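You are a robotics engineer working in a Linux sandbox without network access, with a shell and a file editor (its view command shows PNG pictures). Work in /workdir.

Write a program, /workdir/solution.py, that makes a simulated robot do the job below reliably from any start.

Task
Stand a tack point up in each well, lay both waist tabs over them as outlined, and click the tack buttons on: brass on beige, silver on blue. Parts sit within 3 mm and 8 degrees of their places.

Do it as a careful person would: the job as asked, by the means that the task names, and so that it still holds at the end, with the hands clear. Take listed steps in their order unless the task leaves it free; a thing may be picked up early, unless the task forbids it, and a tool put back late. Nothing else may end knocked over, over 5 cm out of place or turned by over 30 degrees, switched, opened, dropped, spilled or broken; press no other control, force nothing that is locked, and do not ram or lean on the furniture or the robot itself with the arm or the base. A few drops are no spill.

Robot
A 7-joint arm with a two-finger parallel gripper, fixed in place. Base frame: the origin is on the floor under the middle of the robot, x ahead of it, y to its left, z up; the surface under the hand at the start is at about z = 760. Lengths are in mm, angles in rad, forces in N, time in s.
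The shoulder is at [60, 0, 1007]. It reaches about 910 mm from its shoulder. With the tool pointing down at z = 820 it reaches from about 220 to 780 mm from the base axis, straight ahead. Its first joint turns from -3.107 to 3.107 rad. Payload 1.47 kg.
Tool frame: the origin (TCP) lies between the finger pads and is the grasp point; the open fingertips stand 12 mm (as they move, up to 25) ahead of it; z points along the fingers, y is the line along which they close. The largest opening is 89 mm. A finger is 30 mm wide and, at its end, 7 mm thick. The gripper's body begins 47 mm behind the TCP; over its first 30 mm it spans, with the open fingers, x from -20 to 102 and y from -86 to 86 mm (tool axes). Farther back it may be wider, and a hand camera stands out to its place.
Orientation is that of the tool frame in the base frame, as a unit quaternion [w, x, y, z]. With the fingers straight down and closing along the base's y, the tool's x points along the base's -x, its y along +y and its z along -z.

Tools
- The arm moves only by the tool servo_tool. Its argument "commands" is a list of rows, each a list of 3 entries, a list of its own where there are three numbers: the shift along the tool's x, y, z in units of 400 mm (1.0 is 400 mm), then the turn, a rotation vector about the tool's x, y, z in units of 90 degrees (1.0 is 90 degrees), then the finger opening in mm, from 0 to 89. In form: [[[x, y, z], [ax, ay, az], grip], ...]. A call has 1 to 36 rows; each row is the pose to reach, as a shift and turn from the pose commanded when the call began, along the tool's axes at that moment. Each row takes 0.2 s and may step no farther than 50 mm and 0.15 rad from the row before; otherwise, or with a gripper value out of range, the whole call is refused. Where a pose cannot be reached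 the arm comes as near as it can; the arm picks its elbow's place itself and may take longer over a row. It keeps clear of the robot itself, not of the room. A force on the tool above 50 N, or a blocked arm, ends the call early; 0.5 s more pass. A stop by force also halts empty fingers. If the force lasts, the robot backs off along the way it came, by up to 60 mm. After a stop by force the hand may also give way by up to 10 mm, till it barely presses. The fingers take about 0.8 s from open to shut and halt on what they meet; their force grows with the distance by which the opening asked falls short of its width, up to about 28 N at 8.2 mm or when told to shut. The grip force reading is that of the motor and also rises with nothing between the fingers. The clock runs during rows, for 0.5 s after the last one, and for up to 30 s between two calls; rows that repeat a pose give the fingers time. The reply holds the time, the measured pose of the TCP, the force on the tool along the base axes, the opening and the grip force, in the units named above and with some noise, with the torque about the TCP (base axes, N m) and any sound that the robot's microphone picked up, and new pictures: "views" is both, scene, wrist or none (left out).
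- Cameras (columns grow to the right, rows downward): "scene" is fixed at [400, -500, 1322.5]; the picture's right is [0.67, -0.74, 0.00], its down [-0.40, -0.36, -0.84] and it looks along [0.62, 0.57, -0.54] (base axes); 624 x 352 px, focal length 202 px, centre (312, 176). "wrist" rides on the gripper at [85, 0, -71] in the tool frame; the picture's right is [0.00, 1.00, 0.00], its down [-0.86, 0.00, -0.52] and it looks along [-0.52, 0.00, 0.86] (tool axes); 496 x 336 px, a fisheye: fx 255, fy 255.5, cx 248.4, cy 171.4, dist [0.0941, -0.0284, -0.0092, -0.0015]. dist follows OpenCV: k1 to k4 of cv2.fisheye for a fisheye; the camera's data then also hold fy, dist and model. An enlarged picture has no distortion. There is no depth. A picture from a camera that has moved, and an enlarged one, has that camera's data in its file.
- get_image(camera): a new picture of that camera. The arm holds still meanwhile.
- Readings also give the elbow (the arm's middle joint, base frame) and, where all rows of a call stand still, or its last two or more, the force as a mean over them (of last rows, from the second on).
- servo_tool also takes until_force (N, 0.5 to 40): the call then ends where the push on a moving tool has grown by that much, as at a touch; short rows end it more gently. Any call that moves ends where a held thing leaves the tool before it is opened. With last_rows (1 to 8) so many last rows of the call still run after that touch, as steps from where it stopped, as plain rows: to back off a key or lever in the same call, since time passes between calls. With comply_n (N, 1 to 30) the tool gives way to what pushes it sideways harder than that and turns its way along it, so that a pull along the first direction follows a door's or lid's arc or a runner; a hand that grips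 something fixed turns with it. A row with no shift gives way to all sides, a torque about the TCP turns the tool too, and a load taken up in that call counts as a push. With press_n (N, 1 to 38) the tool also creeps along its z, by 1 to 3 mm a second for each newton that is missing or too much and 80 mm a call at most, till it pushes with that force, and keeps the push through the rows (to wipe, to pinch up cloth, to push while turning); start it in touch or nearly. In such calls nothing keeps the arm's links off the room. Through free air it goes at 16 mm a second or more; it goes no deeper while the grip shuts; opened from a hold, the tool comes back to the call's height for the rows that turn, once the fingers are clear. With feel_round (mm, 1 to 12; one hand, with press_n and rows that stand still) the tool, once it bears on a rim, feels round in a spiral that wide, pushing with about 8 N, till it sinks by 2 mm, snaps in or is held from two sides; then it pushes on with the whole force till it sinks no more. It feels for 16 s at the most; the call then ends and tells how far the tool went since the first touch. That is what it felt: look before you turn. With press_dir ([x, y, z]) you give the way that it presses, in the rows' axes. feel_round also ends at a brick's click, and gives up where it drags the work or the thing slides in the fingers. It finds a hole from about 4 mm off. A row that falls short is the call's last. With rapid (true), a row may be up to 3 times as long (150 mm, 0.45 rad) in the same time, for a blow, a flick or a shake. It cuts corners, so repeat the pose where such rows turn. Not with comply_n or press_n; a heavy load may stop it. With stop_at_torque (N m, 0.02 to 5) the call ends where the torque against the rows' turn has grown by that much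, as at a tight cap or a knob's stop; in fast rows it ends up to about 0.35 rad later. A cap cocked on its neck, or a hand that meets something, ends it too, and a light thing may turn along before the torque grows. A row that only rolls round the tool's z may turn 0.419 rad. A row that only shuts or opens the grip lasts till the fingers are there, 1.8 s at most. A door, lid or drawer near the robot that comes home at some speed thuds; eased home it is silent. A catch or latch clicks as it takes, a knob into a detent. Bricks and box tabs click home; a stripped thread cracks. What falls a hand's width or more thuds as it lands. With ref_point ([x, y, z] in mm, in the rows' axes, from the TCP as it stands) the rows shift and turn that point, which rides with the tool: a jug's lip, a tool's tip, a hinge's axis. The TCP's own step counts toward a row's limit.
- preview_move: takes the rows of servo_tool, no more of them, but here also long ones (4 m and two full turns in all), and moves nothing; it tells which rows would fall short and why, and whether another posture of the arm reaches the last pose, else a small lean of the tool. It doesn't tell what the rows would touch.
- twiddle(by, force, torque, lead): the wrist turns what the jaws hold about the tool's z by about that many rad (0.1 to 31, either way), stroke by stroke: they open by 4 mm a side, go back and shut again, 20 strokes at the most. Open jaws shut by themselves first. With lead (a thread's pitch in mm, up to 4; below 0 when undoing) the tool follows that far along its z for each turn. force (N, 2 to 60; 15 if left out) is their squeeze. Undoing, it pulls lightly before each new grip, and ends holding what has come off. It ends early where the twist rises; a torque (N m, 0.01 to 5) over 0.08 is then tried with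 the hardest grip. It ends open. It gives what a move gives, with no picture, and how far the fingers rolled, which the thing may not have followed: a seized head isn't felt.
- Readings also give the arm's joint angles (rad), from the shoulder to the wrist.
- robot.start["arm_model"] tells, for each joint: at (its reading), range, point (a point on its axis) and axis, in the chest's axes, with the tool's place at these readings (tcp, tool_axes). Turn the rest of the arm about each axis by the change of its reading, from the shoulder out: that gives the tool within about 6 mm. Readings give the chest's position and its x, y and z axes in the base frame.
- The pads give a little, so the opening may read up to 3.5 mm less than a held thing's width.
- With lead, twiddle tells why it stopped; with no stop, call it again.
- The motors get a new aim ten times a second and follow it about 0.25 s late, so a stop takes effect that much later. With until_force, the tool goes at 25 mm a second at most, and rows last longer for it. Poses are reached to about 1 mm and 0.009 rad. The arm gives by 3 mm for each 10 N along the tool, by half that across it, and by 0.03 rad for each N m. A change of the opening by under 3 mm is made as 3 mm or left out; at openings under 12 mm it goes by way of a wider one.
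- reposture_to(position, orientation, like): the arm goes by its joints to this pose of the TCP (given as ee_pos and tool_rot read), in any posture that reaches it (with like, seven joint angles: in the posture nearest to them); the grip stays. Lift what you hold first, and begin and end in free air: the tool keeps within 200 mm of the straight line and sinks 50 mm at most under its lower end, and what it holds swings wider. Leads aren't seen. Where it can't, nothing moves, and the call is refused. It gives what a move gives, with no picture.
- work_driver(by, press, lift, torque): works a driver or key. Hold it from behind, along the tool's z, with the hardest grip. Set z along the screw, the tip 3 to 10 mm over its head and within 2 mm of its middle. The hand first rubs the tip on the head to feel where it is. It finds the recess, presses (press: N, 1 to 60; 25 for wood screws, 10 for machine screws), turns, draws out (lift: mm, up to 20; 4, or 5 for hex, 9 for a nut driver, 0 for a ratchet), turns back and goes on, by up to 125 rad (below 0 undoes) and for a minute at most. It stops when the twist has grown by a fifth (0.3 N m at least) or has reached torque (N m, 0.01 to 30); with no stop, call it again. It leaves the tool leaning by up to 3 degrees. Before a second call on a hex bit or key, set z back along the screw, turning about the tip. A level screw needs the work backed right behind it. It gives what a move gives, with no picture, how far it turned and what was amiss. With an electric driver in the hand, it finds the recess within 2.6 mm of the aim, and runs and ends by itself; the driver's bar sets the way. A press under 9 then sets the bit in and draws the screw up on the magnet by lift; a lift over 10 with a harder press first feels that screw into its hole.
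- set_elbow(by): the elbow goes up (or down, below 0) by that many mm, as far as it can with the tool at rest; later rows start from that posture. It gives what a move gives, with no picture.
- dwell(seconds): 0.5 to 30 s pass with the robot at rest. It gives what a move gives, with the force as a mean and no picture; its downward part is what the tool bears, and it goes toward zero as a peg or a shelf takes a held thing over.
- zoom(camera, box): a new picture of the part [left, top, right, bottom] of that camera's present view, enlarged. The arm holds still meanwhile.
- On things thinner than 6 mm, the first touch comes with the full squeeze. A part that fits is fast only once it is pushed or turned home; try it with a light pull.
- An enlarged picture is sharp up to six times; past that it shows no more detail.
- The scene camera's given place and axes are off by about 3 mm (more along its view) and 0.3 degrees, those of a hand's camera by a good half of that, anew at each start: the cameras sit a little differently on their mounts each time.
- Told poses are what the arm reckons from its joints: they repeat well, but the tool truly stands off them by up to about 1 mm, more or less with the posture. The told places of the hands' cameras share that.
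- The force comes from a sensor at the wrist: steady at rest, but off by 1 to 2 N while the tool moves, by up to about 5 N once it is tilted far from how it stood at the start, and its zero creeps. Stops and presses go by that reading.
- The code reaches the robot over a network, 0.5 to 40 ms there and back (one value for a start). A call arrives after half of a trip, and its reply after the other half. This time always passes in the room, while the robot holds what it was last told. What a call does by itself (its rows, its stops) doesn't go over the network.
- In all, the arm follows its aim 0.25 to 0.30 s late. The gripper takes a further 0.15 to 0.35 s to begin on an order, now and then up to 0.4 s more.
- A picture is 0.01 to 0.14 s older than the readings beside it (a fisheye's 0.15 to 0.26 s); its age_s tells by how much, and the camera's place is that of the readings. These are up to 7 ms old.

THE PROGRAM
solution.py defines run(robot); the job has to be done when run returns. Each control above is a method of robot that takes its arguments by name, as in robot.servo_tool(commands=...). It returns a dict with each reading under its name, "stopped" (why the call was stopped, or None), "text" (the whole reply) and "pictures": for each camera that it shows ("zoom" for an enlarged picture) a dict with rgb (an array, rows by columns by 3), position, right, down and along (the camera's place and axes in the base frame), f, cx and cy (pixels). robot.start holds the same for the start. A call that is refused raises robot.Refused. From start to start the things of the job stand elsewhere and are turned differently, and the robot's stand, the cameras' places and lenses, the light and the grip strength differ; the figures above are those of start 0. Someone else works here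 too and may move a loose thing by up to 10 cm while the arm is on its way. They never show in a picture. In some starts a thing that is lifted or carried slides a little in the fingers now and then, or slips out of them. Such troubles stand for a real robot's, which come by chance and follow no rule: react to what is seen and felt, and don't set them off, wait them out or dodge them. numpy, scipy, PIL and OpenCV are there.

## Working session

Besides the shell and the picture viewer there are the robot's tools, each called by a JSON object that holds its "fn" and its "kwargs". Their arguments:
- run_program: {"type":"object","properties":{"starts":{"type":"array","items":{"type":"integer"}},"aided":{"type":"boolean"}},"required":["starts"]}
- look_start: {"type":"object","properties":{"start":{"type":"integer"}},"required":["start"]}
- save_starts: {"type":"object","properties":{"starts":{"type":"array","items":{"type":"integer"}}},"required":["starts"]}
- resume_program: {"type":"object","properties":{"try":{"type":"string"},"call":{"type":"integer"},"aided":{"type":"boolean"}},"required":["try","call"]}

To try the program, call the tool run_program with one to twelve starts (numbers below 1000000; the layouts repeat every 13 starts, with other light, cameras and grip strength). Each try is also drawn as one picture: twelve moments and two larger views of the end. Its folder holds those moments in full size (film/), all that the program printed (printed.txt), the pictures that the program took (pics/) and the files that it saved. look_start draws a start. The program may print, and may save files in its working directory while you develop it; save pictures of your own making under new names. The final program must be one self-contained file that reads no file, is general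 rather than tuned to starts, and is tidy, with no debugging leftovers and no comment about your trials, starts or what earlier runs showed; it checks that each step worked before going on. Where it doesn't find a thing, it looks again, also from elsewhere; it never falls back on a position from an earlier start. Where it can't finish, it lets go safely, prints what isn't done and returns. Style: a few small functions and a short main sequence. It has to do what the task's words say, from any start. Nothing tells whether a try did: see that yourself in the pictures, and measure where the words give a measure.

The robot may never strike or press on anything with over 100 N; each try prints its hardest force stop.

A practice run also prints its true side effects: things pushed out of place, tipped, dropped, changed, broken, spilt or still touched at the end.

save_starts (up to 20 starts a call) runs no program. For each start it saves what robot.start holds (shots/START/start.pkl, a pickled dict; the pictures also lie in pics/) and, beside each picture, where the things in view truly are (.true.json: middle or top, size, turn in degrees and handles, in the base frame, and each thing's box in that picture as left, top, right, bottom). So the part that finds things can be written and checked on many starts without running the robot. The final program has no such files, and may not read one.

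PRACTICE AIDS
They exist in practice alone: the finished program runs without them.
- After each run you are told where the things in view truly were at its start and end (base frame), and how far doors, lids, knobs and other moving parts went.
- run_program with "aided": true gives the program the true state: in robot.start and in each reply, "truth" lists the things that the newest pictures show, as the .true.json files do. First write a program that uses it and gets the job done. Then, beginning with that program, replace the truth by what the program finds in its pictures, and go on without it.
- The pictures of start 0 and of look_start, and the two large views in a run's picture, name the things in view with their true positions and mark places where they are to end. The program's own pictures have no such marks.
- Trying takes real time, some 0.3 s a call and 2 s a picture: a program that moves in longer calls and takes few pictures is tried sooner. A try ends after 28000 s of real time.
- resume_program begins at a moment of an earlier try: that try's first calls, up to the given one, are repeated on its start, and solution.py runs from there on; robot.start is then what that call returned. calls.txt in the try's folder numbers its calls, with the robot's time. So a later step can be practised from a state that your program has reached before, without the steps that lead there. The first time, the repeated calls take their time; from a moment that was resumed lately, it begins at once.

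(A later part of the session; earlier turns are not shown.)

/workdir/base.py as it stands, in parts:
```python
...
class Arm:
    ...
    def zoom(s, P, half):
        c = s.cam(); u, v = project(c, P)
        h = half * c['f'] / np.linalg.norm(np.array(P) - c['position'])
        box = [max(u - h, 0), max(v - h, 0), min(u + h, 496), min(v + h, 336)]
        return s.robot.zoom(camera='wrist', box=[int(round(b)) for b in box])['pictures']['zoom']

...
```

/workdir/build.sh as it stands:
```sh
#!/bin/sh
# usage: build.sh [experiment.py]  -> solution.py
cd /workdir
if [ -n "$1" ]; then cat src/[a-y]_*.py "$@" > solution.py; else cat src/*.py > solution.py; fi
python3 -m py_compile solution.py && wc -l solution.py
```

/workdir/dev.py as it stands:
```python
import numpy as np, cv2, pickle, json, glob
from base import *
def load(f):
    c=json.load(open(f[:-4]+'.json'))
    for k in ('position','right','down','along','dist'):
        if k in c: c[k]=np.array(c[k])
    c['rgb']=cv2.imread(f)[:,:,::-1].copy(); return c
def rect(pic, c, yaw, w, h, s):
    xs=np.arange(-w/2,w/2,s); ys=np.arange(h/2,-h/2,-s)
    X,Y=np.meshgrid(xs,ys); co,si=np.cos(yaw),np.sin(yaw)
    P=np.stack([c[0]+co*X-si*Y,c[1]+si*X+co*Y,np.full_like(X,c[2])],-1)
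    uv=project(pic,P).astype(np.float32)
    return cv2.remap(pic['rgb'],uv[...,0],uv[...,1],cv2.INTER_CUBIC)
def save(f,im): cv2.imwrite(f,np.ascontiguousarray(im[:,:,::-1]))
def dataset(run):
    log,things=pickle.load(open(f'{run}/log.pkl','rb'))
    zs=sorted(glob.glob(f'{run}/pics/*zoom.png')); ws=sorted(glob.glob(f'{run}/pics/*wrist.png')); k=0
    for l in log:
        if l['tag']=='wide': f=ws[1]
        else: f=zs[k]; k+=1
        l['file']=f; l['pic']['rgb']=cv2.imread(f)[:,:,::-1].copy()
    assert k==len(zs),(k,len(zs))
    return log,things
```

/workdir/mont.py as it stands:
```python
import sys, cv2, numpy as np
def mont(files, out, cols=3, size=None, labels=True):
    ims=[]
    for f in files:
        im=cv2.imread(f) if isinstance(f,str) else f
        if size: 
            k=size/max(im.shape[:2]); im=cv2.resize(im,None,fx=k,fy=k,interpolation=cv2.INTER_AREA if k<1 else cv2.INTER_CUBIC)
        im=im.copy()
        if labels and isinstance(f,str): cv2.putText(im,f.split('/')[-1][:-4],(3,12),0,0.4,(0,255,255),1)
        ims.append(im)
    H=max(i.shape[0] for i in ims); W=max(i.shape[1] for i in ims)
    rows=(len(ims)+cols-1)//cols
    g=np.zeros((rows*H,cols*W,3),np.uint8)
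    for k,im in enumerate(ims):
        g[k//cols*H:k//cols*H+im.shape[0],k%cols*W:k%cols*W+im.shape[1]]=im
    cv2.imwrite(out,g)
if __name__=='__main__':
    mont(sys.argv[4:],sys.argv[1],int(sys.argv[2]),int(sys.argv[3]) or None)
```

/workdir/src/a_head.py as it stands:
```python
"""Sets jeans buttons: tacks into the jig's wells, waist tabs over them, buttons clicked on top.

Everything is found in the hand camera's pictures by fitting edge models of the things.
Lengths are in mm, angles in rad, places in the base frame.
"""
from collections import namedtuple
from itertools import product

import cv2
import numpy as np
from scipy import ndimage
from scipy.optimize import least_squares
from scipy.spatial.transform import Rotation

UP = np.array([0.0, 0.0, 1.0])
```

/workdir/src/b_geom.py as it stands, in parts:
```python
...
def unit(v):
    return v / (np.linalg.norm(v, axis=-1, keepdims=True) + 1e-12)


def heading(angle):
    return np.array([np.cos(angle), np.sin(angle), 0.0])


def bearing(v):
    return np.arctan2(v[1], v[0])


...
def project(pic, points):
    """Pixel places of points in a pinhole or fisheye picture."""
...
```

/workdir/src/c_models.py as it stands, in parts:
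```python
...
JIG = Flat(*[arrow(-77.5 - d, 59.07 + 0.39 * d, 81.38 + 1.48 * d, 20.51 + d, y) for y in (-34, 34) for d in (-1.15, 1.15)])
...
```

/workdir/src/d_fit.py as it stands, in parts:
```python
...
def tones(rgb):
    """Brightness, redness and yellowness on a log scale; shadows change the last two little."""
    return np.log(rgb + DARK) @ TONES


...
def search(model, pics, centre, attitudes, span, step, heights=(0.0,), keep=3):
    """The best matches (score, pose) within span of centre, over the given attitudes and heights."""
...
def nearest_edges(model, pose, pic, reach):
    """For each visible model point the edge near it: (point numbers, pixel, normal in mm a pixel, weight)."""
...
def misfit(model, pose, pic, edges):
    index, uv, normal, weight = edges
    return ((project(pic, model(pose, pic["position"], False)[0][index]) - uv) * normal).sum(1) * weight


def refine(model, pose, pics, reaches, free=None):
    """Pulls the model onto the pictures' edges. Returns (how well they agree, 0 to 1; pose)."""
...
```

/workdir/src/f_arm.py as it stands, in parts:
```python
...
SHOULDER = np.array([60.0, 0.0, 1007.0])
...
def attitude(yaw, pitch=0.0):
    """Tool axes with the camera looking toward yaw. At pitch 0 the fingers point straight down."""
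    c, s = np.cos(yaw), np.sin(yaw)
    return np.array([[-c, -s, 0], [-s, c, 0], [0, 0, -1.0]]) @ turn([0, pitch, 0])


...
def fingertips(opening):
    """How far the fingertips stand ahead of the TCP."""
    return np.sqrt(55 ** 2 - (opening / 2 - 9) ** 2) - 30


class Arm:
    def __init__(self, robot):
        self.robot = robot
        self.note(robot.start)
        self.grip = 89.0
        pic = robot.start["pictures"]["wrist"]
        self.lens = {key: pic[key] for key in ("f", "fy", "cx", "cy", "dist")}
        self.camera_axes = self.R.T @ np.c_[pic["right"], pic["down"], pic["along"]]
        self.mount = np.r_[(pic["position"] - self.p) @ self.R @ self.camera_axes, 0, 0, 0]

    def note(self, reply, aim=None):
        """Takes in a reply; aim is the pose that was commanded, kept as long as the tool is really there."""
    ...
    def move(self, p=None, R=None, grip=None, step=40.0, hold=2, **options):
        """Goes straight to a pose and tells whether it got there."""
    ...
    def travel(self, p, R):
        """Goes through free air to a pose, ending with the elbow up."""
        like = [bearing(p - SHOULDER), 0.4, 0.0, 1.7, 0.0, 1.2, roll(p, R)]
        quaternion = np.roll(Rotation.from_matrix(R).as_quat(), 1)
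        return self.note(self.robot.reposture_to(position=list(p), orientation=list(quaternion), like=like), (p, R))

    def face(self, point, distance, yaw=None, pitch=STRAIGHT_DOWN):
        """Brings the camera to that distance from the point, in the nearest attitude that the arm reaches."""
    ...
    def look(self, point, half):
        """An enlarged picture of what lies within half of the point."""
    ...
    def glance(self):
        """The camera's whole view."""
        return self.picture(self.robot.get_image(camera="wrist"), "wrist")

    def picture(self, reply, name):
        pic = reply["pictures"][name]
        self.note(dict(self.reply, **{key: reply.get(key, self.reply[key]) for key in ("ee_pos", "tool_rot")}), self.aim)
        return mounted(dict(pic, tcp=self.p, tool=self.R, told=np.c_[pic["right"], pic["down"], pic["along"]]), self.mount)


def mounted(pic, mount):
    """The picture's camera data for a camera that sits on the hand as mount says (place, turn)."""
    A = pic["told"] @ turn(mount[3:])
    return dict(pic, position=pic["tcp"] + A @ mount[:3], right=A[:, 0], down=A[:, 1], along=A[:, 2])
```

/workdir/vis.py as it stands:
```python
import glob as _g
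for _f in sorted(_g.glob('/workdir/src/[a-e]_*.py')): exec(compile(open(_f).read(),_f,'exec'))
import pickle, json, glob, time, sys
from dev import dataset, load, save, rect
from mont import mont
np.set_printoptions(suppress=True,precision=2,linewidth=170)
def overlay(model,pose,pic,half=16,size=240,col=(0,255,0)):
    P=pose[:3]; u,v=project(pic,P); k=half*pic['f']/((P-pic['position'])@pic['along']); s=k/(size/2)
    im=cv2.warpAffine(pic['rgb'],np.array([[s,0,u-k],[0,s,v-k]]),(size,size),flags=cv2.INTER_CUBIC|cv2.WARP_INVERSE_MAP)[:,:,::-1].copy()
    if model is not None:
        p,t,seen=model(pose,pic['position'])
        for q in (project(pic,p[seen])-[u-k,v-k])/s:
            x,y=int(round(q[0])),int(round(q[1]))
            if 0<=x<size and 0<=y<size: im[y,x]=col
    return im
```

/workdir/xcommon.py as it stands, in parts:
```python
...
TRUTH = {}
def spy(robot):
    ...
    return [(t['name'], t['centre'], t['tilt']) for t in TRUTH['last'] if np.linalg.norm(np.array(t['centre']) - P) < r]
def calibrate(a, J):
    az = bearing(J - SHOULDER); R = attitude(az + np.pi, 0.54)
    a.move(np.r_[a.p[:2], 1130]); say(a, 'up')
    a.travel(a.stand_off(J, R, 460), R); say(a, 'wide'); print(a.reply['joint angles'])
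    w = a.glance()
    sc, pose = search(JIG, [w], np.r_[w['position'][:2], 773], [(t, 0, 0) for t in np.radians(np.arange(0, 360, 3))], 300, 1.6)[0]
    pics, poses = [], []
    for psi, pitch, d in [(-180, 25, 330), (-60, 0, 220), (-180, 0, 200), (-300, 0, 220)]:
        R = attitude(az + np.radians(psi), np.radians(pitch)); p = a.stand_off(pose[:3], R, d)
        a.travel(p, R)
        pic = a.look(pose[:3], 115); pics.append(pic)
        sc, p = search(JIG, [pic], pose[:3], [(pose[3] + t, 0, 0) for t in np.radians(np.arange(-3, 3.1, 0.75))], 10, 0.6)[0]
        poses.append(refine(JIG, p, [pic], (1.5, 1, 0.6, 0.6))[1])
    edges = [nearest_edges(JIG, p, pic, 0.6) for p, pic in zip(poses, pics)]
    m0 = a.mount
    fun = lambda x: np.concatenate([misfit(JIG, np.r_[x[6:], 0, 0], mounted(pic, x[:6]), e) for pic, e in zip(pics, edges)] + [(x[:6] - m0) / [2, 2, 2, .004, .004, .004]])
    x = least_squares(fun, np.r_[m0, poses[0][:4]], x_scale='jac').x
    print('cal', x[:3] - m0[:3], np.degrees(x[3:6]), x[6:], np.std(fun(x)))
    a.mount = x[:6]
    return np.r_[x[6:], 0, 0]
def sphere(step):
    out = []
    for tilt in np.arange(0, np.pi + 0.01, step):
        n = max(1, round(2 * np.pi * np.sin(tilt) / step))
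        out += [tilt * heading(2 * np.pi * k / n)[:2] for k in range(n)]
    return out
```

```bash
cd /workdir; python3 - <<'E'
from vis import *
fs=sorted(glob.glob('runs/009_start0/pics/*zoom.png'))
for i in range(0,12,3):
    g=[cv2.imread(f,0).astype(np.float32) for f in fs[i:i+3]]
    out=[]
    for k in (0,1):
        W=np.eye(2,3,dtype=np.float32); _,W=cv2.findTransformECC(g[2][:330],g[k][:330],W,cv2.MOTION_EUCLIDEAN); out.append((W@[248,165,1]-[248,165]))
    print(out, [load(f)['position'] for f in fs[i:i+3]])
E
```

```text
[array([ 1.18, -0.07]), array([0.68, 1.59])] [array([ 381.9,  561.6, 1101.4]), array([ 381.7,  561.6, 1101. ]), array([ 381.6,  561.6, 1101.1])]
[array([-0.09,  0.23]), array([1.07, 0.9 ])] [array([250.3, 530.7, 960.9]), array([250.3, 530.9, 961.3]), array([250.2, 531. , 961.2])]
[array([-0.07,  0.03]), array([-0.06,  0.07])] [array([416.5, 620.7, 944.7]), array([416.4, 620.7, 944.7]), array([416.4, 620.7, 944.7])]
[array([0.29, 0.21]), array([0.03, 0.03])] [array([421.9, 432.9, 960.9]), array([422. , 432.9, 960.9]), array([422. , 432.9, 961. ])]
```

```bash
cd /workdir; cat > exp7.py <<'E'
import time
def run(robot):
    spy(robot); a = Arm(robot); T = robot.start['truth']
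    J = np.r_[[t for t in T if t['name'] == 'button jig'][0]['centre'][:2], 773]; az = bearing(J - SHOULDER)
    a.move(np.r_[a.p[:2], 1130]); a.face(J, 460)
    for psi, pitch, d, how in [(-180, 25, 330, 0), (-60, 0, 220, 0), (-180, 0, 200, 0), (-180, 0, 200, 1), (-180, 0, 200, 1)]:
        if how: a.move(a.p + [20, 10, 10])
        else: a.face(J, d, az + np.radians(psi), np.radians(pitch))
        P, G = [], []
        for k in range(12):
            pic = robot.zoom(camera='wrist', box=[150, 0, 346, 196])['pictures']['zoom']
            P.append(project(pic, J)); G.append((pic['position'], cv2.cvtColor(pic['rgb'], cv2.COLOR_RGB2GRAY).astype(np.float32)))
            time.sleep(0.25)
        S = [cv2.findTransformECC(G[-1][1], g, np.eye(2, 3, dtype=np.float32), cv2.MOTION_EUCLIDEAN)[1] @ np.r_[P[-1], 1] - P[-1] for _, g in G]
        k = d / pic['f']
        print(psi, how); print('told', np.array([np.linalg.norm(p - G[-1][0]) for p, _ in G]))
        print('pred', np.linalg.norm(np.array(P) - P[-1], axis=1) * k); print('err ', np.linalg.norm(np.array(S) - (np.array(P) - P[-1]), axis=1) * k)
E
./build.sh xcommon.py exp7.py
```

```text
398 solution.py
```

{"fn": "run_program", "kwargs": {"starts": [0], "aided": true}}

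```text
start 0: the program ran to its end; ended at 31 s after 67 calls; force stops 0; side effects: none; picture: runs/010_start0/film.png
truly, at the start (base frame, mm): button jig middle [365.0, 531.0, 766.0], turned -45.0 degrees; beige waist tab middle [260.0, 611.0, 774.0], turned 50.0 degrees; copper tack middle [438.0, 318.0, 773.0], turned -125.0 degrees; copper tack middle [312.0, 360.0, 767.0], turned -88.0 degrees; copper tack middle [568.0, 301.0, 767.0], turned -33.0 degrees; blue waist tab middle [205.0, 658.0, 774.0], turned 50.0 degrees; copper tack middle [489.0, 235.0, 767.0], turned -47.0 degrees; copper tack middle [243.0, 519.0, 767.0], turned -32.0 degrees; copper tack middle [531.0, 550.0, 767.0], turned -83.0 degrees; brass tack button middle [360.0, 355.0, 765.0], turned -33.0 degrees; brass tack button middle [525.0, 266.0, 765.0], turned 95.0 degrees; brass tack button middle [397.0, 288.0, 765.0], turned 72.0 degrees; silver tack button middle [276.0, 403.0, 765.0], turned -72.0 degrees; silver tack button middle [185.0, 508.0, 765.0], turned 15.0 degrees; silver tack button middle [339.0, 422.0, 765.0], turned 0.0 degrees; green button board middle [485.0, 365.0, 763.0], turned -45.0 degrees
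truly, at the end (base frame, mm): button jig middle [365.0, 531.0, 766.0], turned -45.0 degrees; beige waist tab middle [260.0, 611.0, 774.0], turned 50.0 degrees; copper tack middle [312.0, 360.0, 767.0], turned -88.0 degrees; copper tack middle [568.0, 301.0, 767.0], turned -33.0 degrees; blue waist tab middle [205.0, 658.0, 774.0], turned 50.0 degrees; copper tack middle [531.0, 550.0, 767.0], turned -83.0 degrees; brass tack button middle [360.0, 355.0, 765.0], turned -33.0 degrees; brass tack button middle [525.0, 266.0, 765.0], turned 95.0 degrees; brass tack button middle [397.0, 288.0, 765.0], turned 72.0 degrees; silver tack button middle [276.0, 403.0, 765.0], turned -72.0 degrees; silver tack button middle [185.0, 508.0, 765.0], turned 15.0 degrees; silver tack button middle [339.0, 422.0, 765.0], turned 0.0 degrees; denim patch middle [421.0, 658.0, 763.0], its own corners [[368.0, 643.0, 761.0], [432.0, 615.0, 761.0], [471.0, 672.0, 761.0], [409.0, 701.0, 761.0]], 100% lying open; twill facing strip middle [527.0, 636.0, 763.0], its own corners [[428.0, 594.0, 761.0], [466.0, 552.0, 761.0], [621.0, 681.0, 766.0], [583.0, 723.0, 761.0]], 100% lying open; empty bobbin middle [478.0, 741.0, 770.0], turned -45.0 degrees; bobbin dish middle [495.0, 736.0, 769.0], turned -45.0 degrees
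-180 0
told [0.81 0.33 0.14 0.1  0.14 0.   0.   0.   0.   0.   0.   0.  ]
pred [0.87 0.16 0.09 0.06 0.09 0.05 0.   0.   0.03 0.   0.03 0.  ]
err  [1.94 0.56 0.06 0.07 0.09 0.01 0.03 0.03 0.   0.01 0.02 0.  ]
-60 0
told [0.46 0.14 0.14 0.14 0.1  0.   0.17 0.1  0.17 0.1  0.17 0.  ]
pred [0.34 0.09 0.15 0.17 0.09 0.   0.12 0.05 0.12 0.05 0.12 0.  ]
err  [0.4  0.09 0.11 0.07 0.03 0.02 0.07 0.06 0.09 0.04 0.07 0.  ]
-180 0
told [0.41 0.1  0.1  0.1  0.1  0.   0.   0.   0.   0.   0.   0.  ]
pred [0.13 0.05 0.01 0.04 0.04 0.   0.01 0.   0.01 0.   0.01 0.  ]
err  [0.11 0.13 0.03 0.03 0.05 0.01 0.04 0.01 0.04 0.01 0.03 0.  ]
-180 1
told [0.24 0.1  0.1  0.1  0.1  0.1  0.1  0.   0.14 0.1  0.   0.  ]
pred [0.12 0.05 0.05 0.05 0.06 0.05 0.08 0.   0.05 0.05 0.   0.  ]
err  [0.13 0.14 0.04 0.02 0.05 0.05 0.06 0.01 0.02 0.06 0.02 0.  ]
-180 1
told [0.1  0.   0.14 0.14 0.1  0.   0.   0.1  0.1  0.1  0.   0.  ]
pred [0.03 0.01 0.11 0.1  0.04 0.01 0.   0.07 0.08 0.07 0.01 0.  ]
err  [0.05 0.03 0.09 0.07 0.02 0.02 0.   0.06 0.06 0.07 0.02 0.  ]
```

```bash
cd /workdir; python3 - <<'E'
s=open('src/f_arm.py').read()
s=s.replace('''        return self.note(self.robot.reposture_to(position=list(p), orientation=list(quaternion), like=like), (p, R))
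''','''        try:
            stopped = self.robot.reposture_to(position=list(p), orientation=list(quaternion), like=like)["stopped"]
        except self.robot.Refused:
            return False
        return self.note(self.robot.dwell(seconds=1.0), None if stopped else (p, R))
''')
a=s.index('    def picture(self, reply, name):'); b=s.index('def mounted(')
s=s[:a]+'''    def picture(self, reply, name):
        pic = reply["pictures"][name]
        told = np.c_[pic["right"], pic["down"], pic["along"]]
        return mounted(dict(pic, tcp=pic["position"] - told @ self.told_mount[:3], told=told), self.mount)


'''+s[b:]
s=s.replace("self.mount = np.r_[(pic","self.mount = self.told_mount = np.r_[(pic")
s=s.replace("return np.sqrt(55 ** 2 - (opening / 2 - 9) ** 2) - 30","return np.sqrt(55 ** 2 - (opening / 2 - 9) ** 2) - 30")
open('src/f_arm.py','w').write(s)
E
cat > src/g_jig.py <<'E'

# ---------------------------------------------------------------- the jig

class Unfinished(Exception):
    """The job can't be carried on."""


def match_flat(model, pic, centre, yaws, span, step):
    """The best match (score, pose) of a level model."""
    return search(model, [pic], centre, [(yaw, 0, 0) for yaw in yaws], span, step)[0]


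def spot_jig(arm):
    """Looks round from high up for the jig's outlines."""
    arm.move(np.r_[arm.p[:2], max(arm.p[2], HIGH)], grip=89)
    start = bearing(arm.p)
    for swing in (0.3, -0.3, 0.9, -0.9, 1.5, -1.5, 0.0, 0.6):
        point = 580 * heading(start + swing) + (TABLE + JIG_HEIGHT) * UP
        if arm.face(point, 480):
            score, pose = match_flat(JIG, arm.glance(), point, np.arange(0, 2 * np.pi, 0.05), 300, 1.6)
            if score > 0.78:
                return pose
    raise Unfinished("the jig was not found")


def fit_jig(pic, pose):
    """The jig's pose near the given one, in an uncalibrated picture."""
    _, pose = match_flat(JIG, pic, pose[:3], pose[3] + np.linspace(-0.05, 0.05, 9), 10, 0.6)
    return refine(JIG, pose, [pic], (2, 1.5, 1, 0.6, 0.6))


def calibrate(arm):
    """Finds the jig, and the camera's true place on the hand from views of it and a touch."""
    for _ in range(3):
        pose = spot_jig(arm)
        inward = bearing(SHOULDER - pose[:3])
        pics = [arm.look(pose[:3], 115) for swing, pitch, distance in ((0, 0.5, 330), (2.1, 0, 220), (0, 0, 200), (-2.1, 0, 220))
                if arm.face(pose[:3], distance, inward + swing, pitch)]
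        fits = [fit_jig(pic, pose) for pic in pics]
        if len(fits) < 3 or min(quality for quality, _ in fits) < 0.5:
            continue
        edges = [nearest_edges(JIG, fit, pic, 0.6) for (_, fit), pic in zip(fits, pics)]

        def errors(x, top=None):
            seen = [misfit(JIG, np.r_[x[6:], 0, 0], mounted(pic, x[:6]), e) for pic, e in zip(pics, edges)]
            return np.concatenate(seen + [(x[:6] - arm.told_mount) / np.repeat([4, 0.01], 3), [0 if top is None else 10 * (x[8] - top)]])

        result = least_squares(errors, np.r_[arm.mount, fits[0][1][:4]], x_scale="jac")
        print('free', result.x[:3] - arm.told_mount[:3], np.degrees(result.x[3:6]), result.x[6:], result.fun.std())
        top = touch(arm, result.x[6:9], attitude(inward)) if result.fun.std() < 0.3 else None
        if top is not None:
            result = least_squares(errors, result.x, x_scale="jac", args=(top,))
            print('held', result.x[:3] - arm.told_mount[:3], np.degrees(result.x[3:6]), result.x[6:], result.fun.std(), top)
            arm.mount = result.x[:6]
            return np.r_[result.x[6:], 0, 0]
    raise Unfinished("the views of the jig do not agree")


def touch(arm, point, R):
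    """The level at which the shut fingers feel a surface near the point, or None."""
    p = point + fingertips(0) * UP
    arm.move(grip=0)
    arm.travel(p + 50 * UP, R)
    arm.move(p + 6 * UP, until_force=3)
    level = None if arm.move(p - 5 * UP, step=0.7, until_force=2) else arm.p[2] - fingertips(0)
    arm.move(p + 50 * UP, grip=89)
    return level if level is not None and abs(level - point[2]) < 3 else None
E
python3 - <<'E'
s=open('/workdir/src/a_head.py').read().rstrip('\n')+'''
TABLE = 760.0       # nominal level of the table
HIGH = 1130.0       # a level of the TCP above all the furniture
JIG_HEIGHT = 13.0
'''
open('/workdir/src/a_head.py','w').write(s)
s=open('/workdir/xcommon.py').read()
s=s[:s.index('def calibrate(')]+s[s.index('def sphere('):]
open('/workdir/xcommon.py','w').write(s)
E
cat > exp8.py <<'E'
def run(robot):
    spy(robot); a = Arm(robot); jig = calibrate(a); log = []; things = {}
    out = unit((jig[:3] - SHOULDER) * [1, 1, 0]); side = np.cross(UP, out)
    a.face(jig[:3], 480)
    for i, j in ((-1, -1), (-1, 0), (-1, 1), (1, 1), (1, 0), (1, -1)):
        P = jig[:3] + 130 * i * out + 260 * j * side - 7 * UP
        ok = a.face(P, 480, pitch=0.4)
        w = a.glance(); z = a.look(P, 170)
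        for t in TRUTH['last']: things[(t['name'], tuple(t['centre']))] = t
        log.append(dict(P=P, ok=ok, wide=w, zoom=z, p=a.p, R=a.R, q=a.reply['joint angles']))
    print([l['ok'] for l in log], [round(l['p'][2]) for l in log])
    pickle.dump(dict(jig=jig, mount=a.mount, log=log, things=list(things.values())), open('survey.pkl', 'wb'))
E
./build.sh xcommon.py exp8.py
```

```text
446 solution.py
```

{"fn": "run_program", "kwargs": {"starts": [26,27,28,29,30,32,35,37,38], "aided": true}}

```text
start 26: the program ran to its end; ended at 65 s after 51 calls; force stops 0; side effects: none; picture: runs/011_start26/film.png
truly, at the start (base frame, mm): button jig middle [365.0, 531.0, 766.0], turned -45.0 degrees; beige waist tab middle [260.0, 611.0, 774.0], turned 50.0 degrees; copper tack middle [312.0, 360.0, 767.0], turned -88.0 degrees; blue waist tab middle [205.0, 658.0, 774.0], turned 50.0 degrees; copper tack middle [243.0, 519.0, 767.0], turned -32.0 degrees; brass tack button middle [360.0, 355.0, 765.0], turned -33.0 degrees; brass tack button middle [525.0, 266.0, 765.0], turned 95.0 degrees; brass tack button middle [397.0, 288.0, 765.0], turned 72.0 degrees; silver tack button middle [276.0, 403.0, 765.0], turned -72.0 degrees; silver tack button middle [185.0, 508.0, 765.0], turned 15.0 degrees; silver tack button middle [339.0, 422.0, 765.0], turned 0.0 degrees; tab rest middle [230.0, 632.0, 766.0], turned -40.0 degrees
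truly, at the end (base frame, mm): button jig middle [365.0, 531.0, 766.0], turned -45.0 degrees; beige waist tab middle [260.0, 611.0, 774.0], turned 50.0 degrees; copper tack middle [438.0, 318.0, 773.0], turned -125.0 degrees; copper tack middle [568.0, 301.0, 767.0], turned -33.0 degrees; blue waist tab middle [205.0, 658.0, 774.0], turned 50.0 degrees; copper tack middle [489.0, 235.0, 767.0], turned -47.0 degrees; copper tack middle [531.0, 550.0, 767.0], turned -83.0 degrees; brass tack button middle [360.0, 355.0, 765.0], turned -33.0 degrees; brass tack button middle [525.0, 266.0, 765.0], turned 95.0 degrees; brass tack button middle [397.0, 288.0, 765.0], turned 72.0 degrees; silver tack button middle [339.0, 422.0, 765.0], turned 0.0 degrees; lint roller middle [664.0, 524.0, 786.0], turned -37.0 degrees; pencil middle [615.0, 474.0, 764.0], turned -51.0 degrees; sliders drawer middle [784.0, 692.0, 845.0], slid to 0.0 (shut 0.0, open 110.0); spares drawer middle [846.0, 630.0, 845.0], slid to 0.0 (shut 0.0, open 110.0); ruler middle [700.0, 615.0, 762.0], turned -42.0 degrees
truly, parts that move: thimbles drawer slides from 0 (shut) to 110 (open) mm: 0 at the start, 0 to 0 on the way, 0 at the end; sliders drawer slides from 0 (shut) to 110 (open) mm: 0 at the start, 0 to 0 on the way, 0 at the end; spares drawer slides from 0 (shut) to 110 (open) mm: 0 at the start, 0 to 0 on the way, 0 at the end
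free [ 0.29  0.59 -0.34] [ 0.    0.23 -0.03] [364.25 530.76 773.62   5.49] 0.08703827561996284
held [0.29 0.18 0.06] [-0.09  0.23 -0.04] [364.26 530.77 773.16   5.49] 0.08921610856435869 773.1413601349979
[np.True_, np.True_, np.True_, np.True_, np.True_, np.True_] [1143, 1143, 1143, 1140, 1143, 1138]

start 27: the program ran to its end; ended at 60 s after 49 calls; force stops 0; side effects: none; picture: runs/011_start27/film.png
truly, at the start (base frame, mm): button jig middle [345.0, 491.0, 766.0], turned -47.0 degrees; beige waist tab middle [243.0, 584.0, 774.0], turned 49.0 degrees; blue waist tab middle [188.0, 631.0, 774.0], turned 49.0 degrees; copper tack middle [160.0, 435.0, 767.0], turned -172.0 degrees; brass tack button middle [515.0, 376.0, 771.0], turned 106.0 degrees; brass tack button middle [481.0, 238.0, 765.0], turned -163.0 degrees; brass tack button middle [591.0, 383.0, 768.0], turned 11.0 degrees; silver tack button middle [272.0, 383.0, 765.0], turned -147.0 degrees; silver tack button middle [513.0, 275.0, 765.0], turned -128.0 degrees; silver tack button middle [329.0, 277.0, 765.0], turned -112.0 degrees
truly, at the end (base frame, mm): button jig middle [345.0, 491.0, 766.0], turned -47.0 degrees; beige waist tab middle [243.0, 584.0, 774.0], turned 49.0 degrees; copper tack middle [324.0, 326.0, 767.0], turned 54.0 degrees; copper tack middle [480.0, 536.0, 767.0], turned 52.0 degrees; copper tack middle [247.0, 420.0, 767.0], turned 34.0 degrees; blue waist tab middle [188.0, 631.0, 774.0], turned 49.0 degrees; copper tack middle [219.0, 442.0, 767.0], turned 69.0 degrees; brass tack button middle [515.0, 376.0, 771.0], turned 106.0 degrees; brass tack button middle [481.0, 238.0, 765.0], turned -163.0 degrees; brass tack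 button middle [591.0, 383.0, 768.0], turned 11.0 degrees; silver tack button middle [272.0, 383.0, 765.0], turned -147.0 degrees; silver tack button middle [513.0, 275.0, 765.0], turned -128.0 degrees; silver tack button middle [329.0, 277.0, 765.0], turned -112.0 degrees; lint roller middle [629.0, 488.0, 786.0], turned -37.0 degrees; spares drawer middle [810.0, 595.0, 845.0], slid to 0.0 (shut 0.0, open 110.0); sliders drawer middle [748.0, 657.0, 845.0], slid to 0.0 (shut 0.0, open 110.0)
truly, parts that move: spares drawer slides from 0 (shut) to 110 (open) mm: 0 at the start, 0 to 0 on the way, 0 at the end; sliders drawer slides from 0 (shut) to 110 (open) mm: 0 at the start, 0 to 0 on the way, 0 at the end; thimbles drawer slides from 0 (shut) to 110 (open) mm: 0 at the start, 0 to 0 on the way, 0 at the end
free [ 1.43 -0.8   0.06] [ 0.08 -0.11  0.06] [345.77 489.96 773.42   5.46] 0.09562105101883889
held [ 1.43 -0.87  0.13] [ 0.06 -0.11  0.06] [345.77 489.96 773.34   5.46] 0.09567754143376425 773.3413601349979
[np.True_, np.True_, np.True_, np.True_, np.True_, np.True_] [1144, 1144, 1144, 1144, 1144, 1144]

start 28: the program ran to its end; ended at 59 s after 49 calls; force stops 0; side effects: none; picture: runs/011_start28/film.png
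truly, at the start (base frame, mm): button jig middle [337.0, 563.0, 766.0], turned -40.0 degrees; beige waist tab middle [196.0, 620.0, 774.0], turned 47.0 degrees; blue waist tab middle [143.0, 669.0, 774.0], turned 47.0 degrees; brass tack button middle [250.0, 445.0, 765.0], turned -69.0 degrees; brass tack button middle [313.0, 441.0, 765.0], turned 140.0 degrees; silver tack button middle [384.0, 291.0, 765.0], turned -55.0 degrees; tab rest middle [167.0, 641.0, 766.0], turned -43.0 degrees
truly, at the end (base frame, mm): button jig middle [337.0, 563.0, 766.0], turned -40.0 degrees; beige waist tab middle [196.0, 620.0, 774.0], turned 47.0 degrees; copper tack middle [300.0, 385.0, 767.0], turned 21.0 degrees; copper tack middle [318.0, 356.0, 767.0], turned -120.0 degrees; copper tack middle [418.0, 410.0, 773.0], turned 14.0 degrees; blue waist tab middle [143.0, 669.0, 774.0], turned 47.0 degrees; copper tack middle [337.0, 404.0, 767.0], turned -162.0 degrees; copper tack middle [192.0, 493.0, 767.0], turned -104.0 degrees; copper tack middle [560.0, 363.0, 767.0], turned -31.0 degrees; brass tack button middle [250.0, 445.0, 765.0], turned -69.0 degrees; brass tack button middle [313.0, 441.0, 765.0], turned 140.0 degrees; brass tack button middle [539.0, 484.0, 765.0], turned 169.0 degrees; silver tack button middle [458.0, 584.0, 765.0], turned -75.0 degrees; silver tack button middle [636.0, 487.0, 765.0], turned 125.0 degrees; silver tack button middle [384.0, 291.0, 765.0], turned -55.0 degrees; lint roller middle [629.0, 559.0, 786.0], turned -37.0 degrees
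truly, parts that move: sliders drawer slides from 0 (shut) to 110 (open) mm: 0 at the start, 0 to 0 on the way, 0 at the end
free [ 0.1  -0.25  0.57] [ 0.25 -0.02 -0.38] [336.04 563.2  774.04   5.6 ] 0.14398491338462593
held [ 0.12 -1.28  1.57] [ 0.03 -0.03 -0.4 ] [336.07 563.22 772.87   5.6 ] 0.14934827630302602 772.8413601349979
[np.True_, np.True_, np.True_, np.True_, np.True_, np.True_] [1144, 1144, 1144, 1140, 1145, 1140]

start 29: the program ran to its end; ended at 62 s after 48 calls; force stops 0; side effects: none; picture: runs/011_start29/film.png
truly, at the start (base frame, mm): button jig middle [407.0, 403.0, 766.0], turned -50.0 degrees; beige waist tab middle [292.0, 479.0, 774.0], turned 46.0 degrees; copper tack middle [571.0, 164.0, 767.0], turned -116.0 degrees; copper tack middle [529.0, 341.0, 773.0], turned -11.0 degrees; blue waist tab middle [239.0, 528.0, 774.0], turned 46.0 degrees; copper tack middle [670.0, 286.0, 767.0], turned -35.0 degrees; copper tack middle [329.0, 287.0, 767.0], turned -29.0 degrees; copper tack middle [657.0, 342.0, 770.0], turned -170.0 degrees; brass tack button middle [572.0, 381.0, 765.0], turned -117.0 degrees; brass tack button middle [619.0, 329.0, 765.0], turned -166.0 degrees; brass tack button middle [380.0, 242.0, 765.0], turned -111.0 degrees; silver tack button middle [620.0, 221.0, 765.0], turned 126.0 degrees; silver tack button middle [412.0, 172.0, 765.0], turned -134.0 degrees; silver tack button middle [533.0, 419.0, 765.0], turned 124.0 degrees; green button board middle [520.0, 259.0, 763.0], turned -45.0 degrees; pencil middle [649.0, 366.0, 764.0], turned -51.0 degrees
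truly, at the end (base frame, mm): button jig middle [385.0, 382.0, 766.0], turned -48.0 degrees; beige waist tab middle [292.0, 479.0, 774.0], turned 46.0 degrees; copper tack middle [683.0, 299.0, 764.0], turned -15.0 degrees; copper tack middle [571.0, 164.0, 767.0], turned -116.0 degrees; copper tack middle [529.0, 341.0, 773.0], turned -11.0 degrees; blue waist tab middle [239.0, 528.0, 774.0], turned 46.0 degrees; copper tack middle [670.0, 286.0, 767.0], turned -35.0 degrees; copper tack middle [329.0, 287.0, 767.0], turned -29.0 degrees; copper tack middle [657.0, 342.0, 770.0], turned -170.0 degrees; brass tack button middle [572.0, 381.0, 765.0], turned -117.0 degrees; brass tack button middle [619.0, 329.0, 765.0], turned -166.0 degrees; brass tack button middle [380.0, 242.0, 765.0], turned -111.0 degrees; silver tack button middle [620.0, 221.0, 765.0], turned 126.0 degrees; silver tack button middle [412.0, 172.0, 765.0], turned -134.0 degrees; silver tack button middle [533.0, 419.0, 765.0], turned 124.0 degrees; lint roller middle [700.0, 417.0, 786.0], turned -37.0 degrees
truly, parts that move: spares drawer slides from 0 (shut) to 110 (open) mm: 0 at the start, 0 to 0 on the way, 0 at the end
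free [-0.44 -2.05  1.48] [-0.04 -0.36  0.28] [408.44 403.84 773.25   5.41] 0.11065829930784345
held [-0.44 -1.9   1.32] [-0.   -0.36  0.28] [408.43 403.84 773.44   5.41] 0.1109400241345431 773.4413601349979
[np.True_, np.True_, np.True_, np.True_, np.True_, np.True_] [1145, 1145, 1145, 1146, 1146, 1145]

start 30: the program ran to its end; ended at 69 s after 51 calls; force stops 0; side effects: none; picture: runs/011_start30/film.png
truly, at the start (base frame, mm): button jig middle [191.0, 545.0, 766.0], turned -45.0 degrees; beige waist tab middle [84.0, 650.0, 774.0], turned 50.0 degrees; copper tack middle [37.0, 525.0, 767.0], turned 41.0 degrees; copper tack middle [361.0, 409.0, 773.0], turned -105.0 degrees; blue waist tab middle [29.0, 696.0, 774.0], turned 50.0 degrees; copper tack middle [94.0, 478.0, 767.0], turned 48.0 degrees; copper tack middle [110.0, 452.0, 767.0], turned 132.0 degrees; brass tack button middle [428.0, 421.0, 765.0], turned 109.0 degrees; brass tack button middle [272.0, 285.0, 771.0], turned -149.0 degrees; brass tack button middle [478.0, 433.0, 765.0], turned 57.0 degrees; silver tack button middle [291.0, 350.0, 771.0], turned -152.0 degrees; silver tack button middle [200.0, 406.0, 765.0], turned 52.0 degrees; silver tack button middle [281.0, 406.0, 771.0], turned 122.0 degrees; green button board middle [310.0, 366.0, 763.0], turned -48.0 degrees; tab rest middle [54.0, 670.0, 766.0], turned -40.0 degrees; denim patch middle [244.0, 693.0, 763.0], its own corners [[191.0, 678.0, 761.0], [255.0, 650.0, 761.0], [294.0, 708.0, 761.0], [232.0, 736.0, 761.0]], 100% lying open
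truly, at the end (base frame, mm): button jig middle [191.0, 545.0, 766.0], turned -45.0 degrees; beige waist tab middle [84.0, 650.0, 774.0], turned 50.0 degrees; copper tack middle [402.0, 474.0, 767.0], turned -66.0 degrees; blue waist tab middle [29.0, 696.0, 774.0], turned 50.0 degrees; copper tack middle [344.0, 602.0, 767.0], turned 134.0 degrees; copper tack middle [94.0, 478.0, 767.0], turned 48.0 degrees; copper tack middle [110.0, 452.0, 767.0], turned 132.0 degrees; brass tack button middle [428.0, 421.0, 765.0], turned 109.0 degrees; brass tack button middle [478.0, 433.0, 765.0], turned 57.0 degrees; silver tack button middle [291.0, 350.0, 771.0], turned -152.0 degrees; silver tack button middle [200.0, 406.0, 765.0], turned 52.0 degrees; silver tack button middle [281.0, 406.0, 771.0], turned 122.0 degrees; sliders drawer middle [607.0, 727.0, 845.0], slid to 0.0 (shut 0.0, open 110.0); thimbles drawer middle [544.0, 790.0, 845.0], slid to 0.0 (shut 0.0, open 110.0); lint roller middle [488.0, 559.0, 786.0], turned -37.0 degrees; spares drawer middle [669.0, 665.0, 845.0], slid to 0.0 (shut 0.0, open 110.0)
truly, parts that move: thimbles drawer slides from 0 (shut) to 110 (open) mm: 0 at the start, 0 to 0 on the way, 0 at the end; sliders drawer slides from 0 (shut) to 110 (open) mm: 0 at the start, 0 to 0 on the way, 0 at the end; spares drawer slides from 0 (shut) to 110 (open) mm: 0 at the start, 0 to 0 on the way, 0 at the end
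free [2.33 0.98 0.12] [-0.17  0.1  -0.01] [192.27 544.28 773.34   5.5 ] 0.09254792856128599
held [2.33 0.9  0.2 ] [-0.18  0.1  -0.  ] [192.27 544.29 773.24   5.5 ] 0.09263403657558093 773.2413601349979
[np.True_, np.True_, np.True_, np.True_, np.True_, np.True_] [1144, 1144, 1144, 1144, 1144, 1144]

start 32: the program ran to its end; ended at 68 s after 51 calls; force stops 0; side effects: none; picture: runs/011_start32/film.png
truly, at the start (base frame, mm): button jig middle [441.0, 437.0, 766.0], turned -43.0 degrees; beige waist tab middle [334.0, 541.0, 774.0], turned 43.0 degrees; copper tack middle [392.0, 293.0, 767.0], turned 167.0 degrees; blue waist tab middle [285.0, 593.0, 774.0], turned 43.0 degrees; brass tack button middle [717.0, 359.0, 769.0], turned 132.0 degrees; brass tack button middle [554.0, 277.0, 771.0], turned -91.0 degrees; brass tack button middle [626.0, 466.0, 765.0], turned -133.0 degrees; silver tack button middle [347.0, 377.0, 765.0], turned -27.0 degrees; silver tack button middle [482.0, 171.0, 765.0], turned 143.0 degrees; silver tack button middle [592.0, 199.0, 765.0], turned -68.0 degrees; tab rest middle [307.0, 564.0, 766.0], turned -47.0 degrees
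truly, at the end (base frame, mm): button jig middle [441.0, 437.0, 766.0], turned -43.0 degrees; beige waist tab middle [334.0, 541.0, 774.0], turned 43.0 degrees; copper tack middle [407.0, 327.0, 767.0], turned 134.0 degrees; blue waist tab middle [285.0, 593.0, 774.0], turned 43.0 degrees; copper tack middle [426.0, 250.0, 767.0], turned -33.0 degrees; brass tack button middle [717.0, 359.0, 769.0], turned 132.0 degrees; brass tack button middle [554.0, 277.0, 771.0], turned -91.0 degrees; brass tack button middle [626.0, 466.0, 765.0], turned -133.0 degrees; silver tack button middle [347.0, 377.0, 765.0], turned -27.0 degrees; silver tack button middle [482.0, 171.0, 765.0], turned 143.0 degrees; silver tack button middle [592.0, 199.0, 765.0], turned -68.0 degrees; lint roller middle [735.0, 453.0, 786.0], turned -37.0 degrees; pencil middle [720.0, 372.0, 764.0], turned -44.0 degrees; green button board middle [556.0, 294.0, 763.0], turned -45.0 degrees; spares drawer middle [917.0, 559.0, 845.0], slid to 0.0 (shut 0.0, open 110.0); mending basket middle [937.0, 32.0, 1015.0], turned -45.0 degrees
truly, parts that move: thimbles drawer slides from 0 (shut) to 110 (open) mm: 0 at the start, 0 to 0 on the way, 0 at the end; spares drawer slides from 0 (shut) to 110 (open) mm: 0 at the start, 0 to 0 on the way, 0 at the end
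free [ 0.04 -0.6   0.71] [-0.06 -0.09 -0.02] [439.89 436.67 773.29   5.53] 0.1007661691044625
held [ 0.04 -0.64  0.75] [-0.07 -0.09 -0.02] [439.89 436.67 773.24   5.53] 0.10078289832297775 773.2413601349979
[np.True_, np.True_, np.True_, np.True_, np.True_, np.True_] [1144, 1144, 1144, 1144, 1144, 1144]

start 35: the program ran to its end; ended at 60 s after 48 calls; force stops 0; side effects: none; picture: runs/011_start35/film.png
truly, at the start (base frame, mm): button jig middle [297.0, 510.0, 766.0], turned -45.0 degrees; beige waist tab middle [205.0, 621.0, 774.0], turned 51.0 degrees; copper tack middle [451.0, 557.0, 767.0], turned 169.0 degrees; copper tack middle [338.0, 343.0, 773.0], turned 53.0 degrees; copper tack middle [419.0, 475.0, 770.0], turned -123.0 degrees; blue waist tab middle [150.0, 667.0, 774.0], turned 51.0 degrees; copper tack middle [545.0, 443.0, 764.0], turned 147.0 degrees; copper tack middle [507.0, 327.0, 767.0], turned -44.0 degrees; copper tack middle [439.0, 256.0, 767.0], turned 21.0 degrees; brass tack button middle [192.0, 430.0, 765.0], turned -169.0 degrees; brass tack button middle [413.0, 541.0, 765.0], turned -168.0 degrees; brass tack button middle [470.0, 394.0, 771.0], turned -121.0 degrees; silver tack button middle [393.0, 225.0, 765.0], turned 146.0 degrees; silver tack button middle [353.0, 382.0, 771.0], turned 43.0 degrees; silver tack button middle [229.0, 398.0, 765.0], turned -8.0 degrees; green button board middle [420.0, 377.0, 763.0], turned -45.0 degrees
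truly, at the end (base frame, mm): button jig middle [297.0, 510.0, 766.0], turned -45.0 degrees; beige waist tab middle [205.0, 621.0, 774.0], turned 51.0 degrees; copper tack middle [451.0, 557.0, 767.0], turned 169.0 degrees; copper tack middle [338.0, 343.0, 773.0], turned 53.0 degrees; copper tack middle [419.0, 475.0, 770.0], turned -123.0 degrees; blue waist tab middle [150.0, 667.0, 774.0], turned 51.0 degrees; copper tack middle [545.0, 443.0, 764.0], turned 147.0 degrees; copper tack middle [507.0, 327.0, 767.0], turned -44.0 degrees; brass tack button middle [192.0, 430.0, 765.0], turned -169.0 degrees; brass tack button middle [413.0, 541.0, 765.0], turned -168.0 degrees; brass tack button middle [470.0, 394.0, 771.0], turned -121.0 degrees; silver tack button middle [393.0, 225.0, 765.0], turned 146.0 degrees; silver tack button middle [353.0, 382.0, 771.0], turned 43.0 degrees; silver tack button middle [229.0, 398.0, 765.0], turned -8.0 degrees; lint roller middle [594.0, 523.0, 786.0], turned -37.0 degrees; sliders drawer middle [713.0, 692.0, 845.0], slid to 0.0 (shut 0.0, open 110.0)
truly, parts that move: sliders drawer slides from 0 (shut) to 110 (open) mm: 0 at the start, 0 to 0 on the way, 0 at the end; spares drawer slides from 0 (shut) to 110 (open) mm: 0 at the start, 0 to 0 on the way, 0 at the end; thimbles drawer slides from 0 (shut) to 110 (open) mm: 0 at the start, 0 to 0 on the way, 0 at the end
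free [-0.5  -0.09 -2.92] [0.3  0.13 0.01] [297.33 508.3  773.17   5.5 ] 0.10630377321962918
held [-0.5  -0.78 -2.24] [0.15 0.13 0.  ] [297.35 508.31 772.37   5.5 ] 0.11135880308206483 772.3413601349979
[np.True_, np.True_, np.True_, np.True_, np.True_, np.True_] [1140, 1140, 1140, 1140, 1140, 1139]

start 37: the program ran to its end; ended at 66 s after 51 calls; force stops 0; side effects: none; picture: runs/011_start37/film.png
truly, at the start (base frame, mm): button jig middle [198.0, 473.0, 766.0], turned -3.0 degrees; beige waist tab middle [53.0, 449.0, 774.0], turned 98.0 degrees; blue waist tab middle [-18.0, 438.0, 774.0], turned 98.0 degrees; brass tack button middle [318.0, 597.0, 765.0], turned -99.0 degrees; brass tack button middle [480.0, 519.0, 765.0], turned 146.0 degrees; brass tack button middle [345.0, 362.0, 771.0], turned 153.0 degrees; silver tack button middle [364.0, 604.0, 769.0], turned 3.0 degrees; silver tack button middle [182.0, 347.0, 765.0], turned 56.0 degrees; silver tack button middle [328.0, 556.0, 769.0], turned -3.0 degrees; tab rest middle [18.0, 440.0, 766.0], turned 8.0 degrees; denim patch middle [133.0, 613.0, 763.0], its own corners [[106.0, 565.0, 761.0], [171.0, 590.0, 761.0], [158.0, 659.0, 761.0], [94.0, 635.0, 761.0]], 100% lying open; twill pocket piece middle [4.0, 646.0, 761.0], its own corners [[-62.0, 573.0, 761.0], [64.0, 578.0, 761.0], [68.0, 714.0, 761.0], [-59.0, 709.0, 761.0]], 100% lying open; empty bobbin middle [115.0, 712.0, 770.0], turned 0.0 degrees; twill facing strip middle [223.0, 672.0, 763.0], its own corners [[183.0, 573.0, 761.0], [240.0, 570.0, 761.0], [258.0, 770.0, 766.0], [202.0, 773.0, 761.0]], 100% lying open; bobbin dish middle [130.0, 720.0, 769.0], turned 0.0 degrees; black bobbin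 middle [147.0, 730.0, 770.0], turned 0.0 degrees
truly, at the end (base frame, mm): button jig middle [198.0, 473.0, 766.0], turned -3.0 degrees; beige waist tab middle [53.0, 449.0, 774.0], turned 98.0 degrees; copper tack middle [315.0, 472.0, 770.0], turned -107.0 degrees; copper tack middle [488.0, 328.0, 767.0], turned -141.0 degrees; blue waist tab middle [-18.0, 438.0, 774.0], turned 98.0 degrees; copper tack middle [449.0, 333.0, 767.0], turned 59.0 degrees; copper tack middle [474.0, 563.0, 767.0], turned 18.0 degrees; copper tack middle [486.0, 401.0, 767.0], turned 5.0 degrees; brass tack button middle [318.0, 597.0, 765.0], turned -99.0 degrees; brass tack button middle [480.0, 519.0, 765.0], turned 146.0 degrees; brass tack button middle [345.0, 362.0, 771.0], turned 153.0 degrees; silver tack button middle [364.0, 604.0, 769.0], turned 3.0 degrees; silver tack button middle [182.0, 347.0, 765.0], turned 56.0 degrees; silver tack button middle [328.0, 556.0, 769.0], turned -3.0 degrees; mending basket middle [840.0, 535.0, 1015.0], turned 0.0 degrees; pencil middle [427.0, 612.0, 764.0], turned 0.0 degrees
truly, parts that move: thimbles drawer slides from 0 (shut) to 110 (open) mm: 0 at the start, 0 to 0 on the way, 0 at the end
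free [ 1.17  1.49 -1.81] [-0.05  0.04  0.38] [198.25 472.17 773.62   6.23] 0.1514334621464375
held [ 1.17  1.17 -1.48] [-0.12  0.05  0.38] [198.25 472.19 773.25   6.23] 0.15202266443415524 773.2413601349979
[np.True_, np.True_, np.True_, np.True_, np.True_, np.True_] [1141, 1141, 1141, 1141, 1141, 1141]

start 38: the program ran to its end; ended at 63 s after 48 calls; force stops 0; side effects: none; picture: runs/011_start38/film.png
truly, at the start (base frame, mm): button jig middle [259.0, 464.0, 766.0], turned 131.0 degrees; beige waist tab middle [180.0, 595.0, 774.0], turned 29.0 degrees; copper tack middle [307.0, 557.0, 767.0], turned 127.0 degrees; copper tack middle [362.0, 237.0, 767.0], turned 23.0 degrees; copper tack middle [304.0, 315.0, 767.0], turned -57.0 degrees; blue waist tab middle [145.0, 658.0, 774.0], turned 29.0 degrees; copper tack middle [458.0, 351.0, 773.0], turned 41.0 degrees; copper tack middle [425.0, 237.0, 767.0], turned 166.0 degrees; copper tack middle [323.0, 281.0, 767.0], turned -46.0 degrees; brass tack button middle [392.0, 212.0, 765.0], turned 139.0 degrees; brass tack button middle [390.0, 349.0, 771.0], turned -37.0 degrees; brass tack button middle [505.0, 467.0, 765.0], turned 114.0 degrees; silver tack button middle [413.0, 529.0, 765.0], turned 32.0 degrees; silver tack button middle [559.0, 439.0, 768.0], turned 101.0 degrees; silver tack button middle [337.0, 346.0, 771.0], turned -91.0 degrees; green button board middle [414.0, 365.0, 763.0], turned -45.0 degrees
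truly, at the end (base frame, mm): button jig middle [259.0, 464.0, 766.0], turned 131.0 degrees; beige waist tab middle [180.0, 595.0, 774.0], turned 29.0 degrees; blue waist tab middle [145.0, 658.0, 774.0], turned 29.0 degrees; copper tack middle [458.0, 351.0, 773.0], turned 41.0 degrees; brass tack button middle [392.0, 212.0, 765.0], turned 139.0 degrees; brass tack button middle [390.0, 349.0, 771.0], turned -37.0 degrees; brass tack button middle [505.0, 467.0, 765.0], turned 114.0 degrees; silver tack button middle [413.0, 529.0, 765.0], turned 32.0 degrees; silver tack button middle [559.0, 439.0, 768.0], turned 101.0 degrees; silver tack button middle [337.0, 346.0, 771.0], turned -91.0 degrees; lint roller middle [594.0, 523.0, 786.0], turned -37.0 degrees; pencil middle [545.0, 474.0, 764.0], turned -51.0 degrees; sliders drawer middle [713.0, 692.0, 845.0], slid to 0.0 (shut 0.0, open 110.0); spares drawer middle [775.0, 630.0, 845.0], slid to 0.0 (shut 0.0, open 110.0); thimbles drawer middle [651.0, 754.0, 845.0], slid to 0.0 (shut 0.0, open 110.0); ruler middle [629.0, 615.0, 762.0], turned -42.0 degrees
truly, parts that move: sliders drawer slides from 0 (shut) to 110 (open) mm: 0 at the start, 0 to 0 on the way, 0 at the end; spares drawer slides from 0 (shut) to 110 (open) mm: 0 at the start, 0 to 0 on the way, 0 at the end; thimbles drawer slides from 0 (shut) to 110 (open) mm: 0 at the start, 0 to 0 on the way, 0 at the end
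free [0.15 0.06 2.08] [0.11 0.12 0.29] [259.04 465.62 772.83   2.29] 0.06940624394220829
held [0.16 0.33 1.81] [0.16 0.12 0.28] [259.03 465.62 773.13   2.29] 0.07054549399299595 773.1413601349979
[np.True_, np.True_, np.True_, np.True_, np.True_, np.True_] [1144, 1144, 1144, 1144, 1144, 1144]
```

```bash
cd /workdir
cat > t_st.py <<'E'
from vis import *
def survey(s): return pickle.load(open(f'runs/011_start{s}/survey.pkl','rb'))
def relief(pics, centre, half=480, step=3.0):
    s=np.arange(-half,half+1,step); x,y=np.meshgrid(s,s)
    best=np.zeros(x.shape,np.float32); height=np.zeros(x.shape,np.float32)
    feats=[]
    for pic in pics:
        t=tones(cv2.GaussianBlur(pic['rgb'].astype(np.float32),(0,0),1.0)); t=t-cv2.GaussianBlur(t,(0,0),3.0)
        t=np.dstack([t,np.ones(t.shape[:2],np.float32)]).astype(np.float32); t[200:,80:175]=0; t[200:,320:415]=0; t[270:]=0
        feats.append(t)
    vol=[]; zs=np.r_[np.arange(-8,60,4),np.arange(60,260,6)]
    for dz in zs:
        P=np.dstack([centre[0]+x[::8,::8],centre[1]+y[::8,::8],np.full(x[::8,::8].shape,TABLE+dz)])
        W=[]
        for pic,f in zip(pics,feats):
            uv=project(pic,P).astype(np.float32)
            uv=cv2.warpAffine(uv,np.array([[8.,0,0],[0,8.,0]]),x.shape[::-1])
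            W.append(cv2.remap(f,uv,None,cv2.INTER_LINEAR))
        W=np.array(W); n=W[...,3].sum(0); F=W[...,:3]
        own=(F**2).sum((0,3)); cross=((F.sum(0)**2).sum(-1)-own)/np.maximum(n-1,1)
        g=lambda a:cv2.GaussianBlur(a,(0,0),2.5)
        vol.append(g(cross)/(g(own)+g(n)*0.012**2+1e-9)*(g(n)>2.7))
    vol=np.array(vol); return vol,zs
if __name__=='__main__':
    ims=[]
    for s in (26,28,37):
        d=survey(s); t0=time.time(); vol,zs=relief([l['wide'] for l in d['log']],d['jig']); print(time.time()-t0)
        ok=(vol>0.7)&(vol==ndimage.maximum_filter1d(vol,7,axis=0))
        H=np.where(ok,zs[:,None,None],-20).max(0)
        im=cv2.applyColorMap((np.sqrt(np.clip(H+8,0,None)/260)*255).astype(np.uint8),cv2.COLORMAP_JET); im[H<-10]=0
        ims.append(cv2.resize(im[::-1],(500,500),interpolation=cv2.INTER_NEAREST))
    for s in (26,28,37):
        d=survey(s); ims.append(rect(d['log'][5]['wide'] if 0 else d['log'][1]['wide'],np.r_[d['jig'][:2],760],0,960,960,1.92)[:,:,::-1])
    mont(ims,'v/a.png',3)
E
python3 t_st.py
```

```text
1.2302448749542236
1.202629804611206
1.1940443515777588
```

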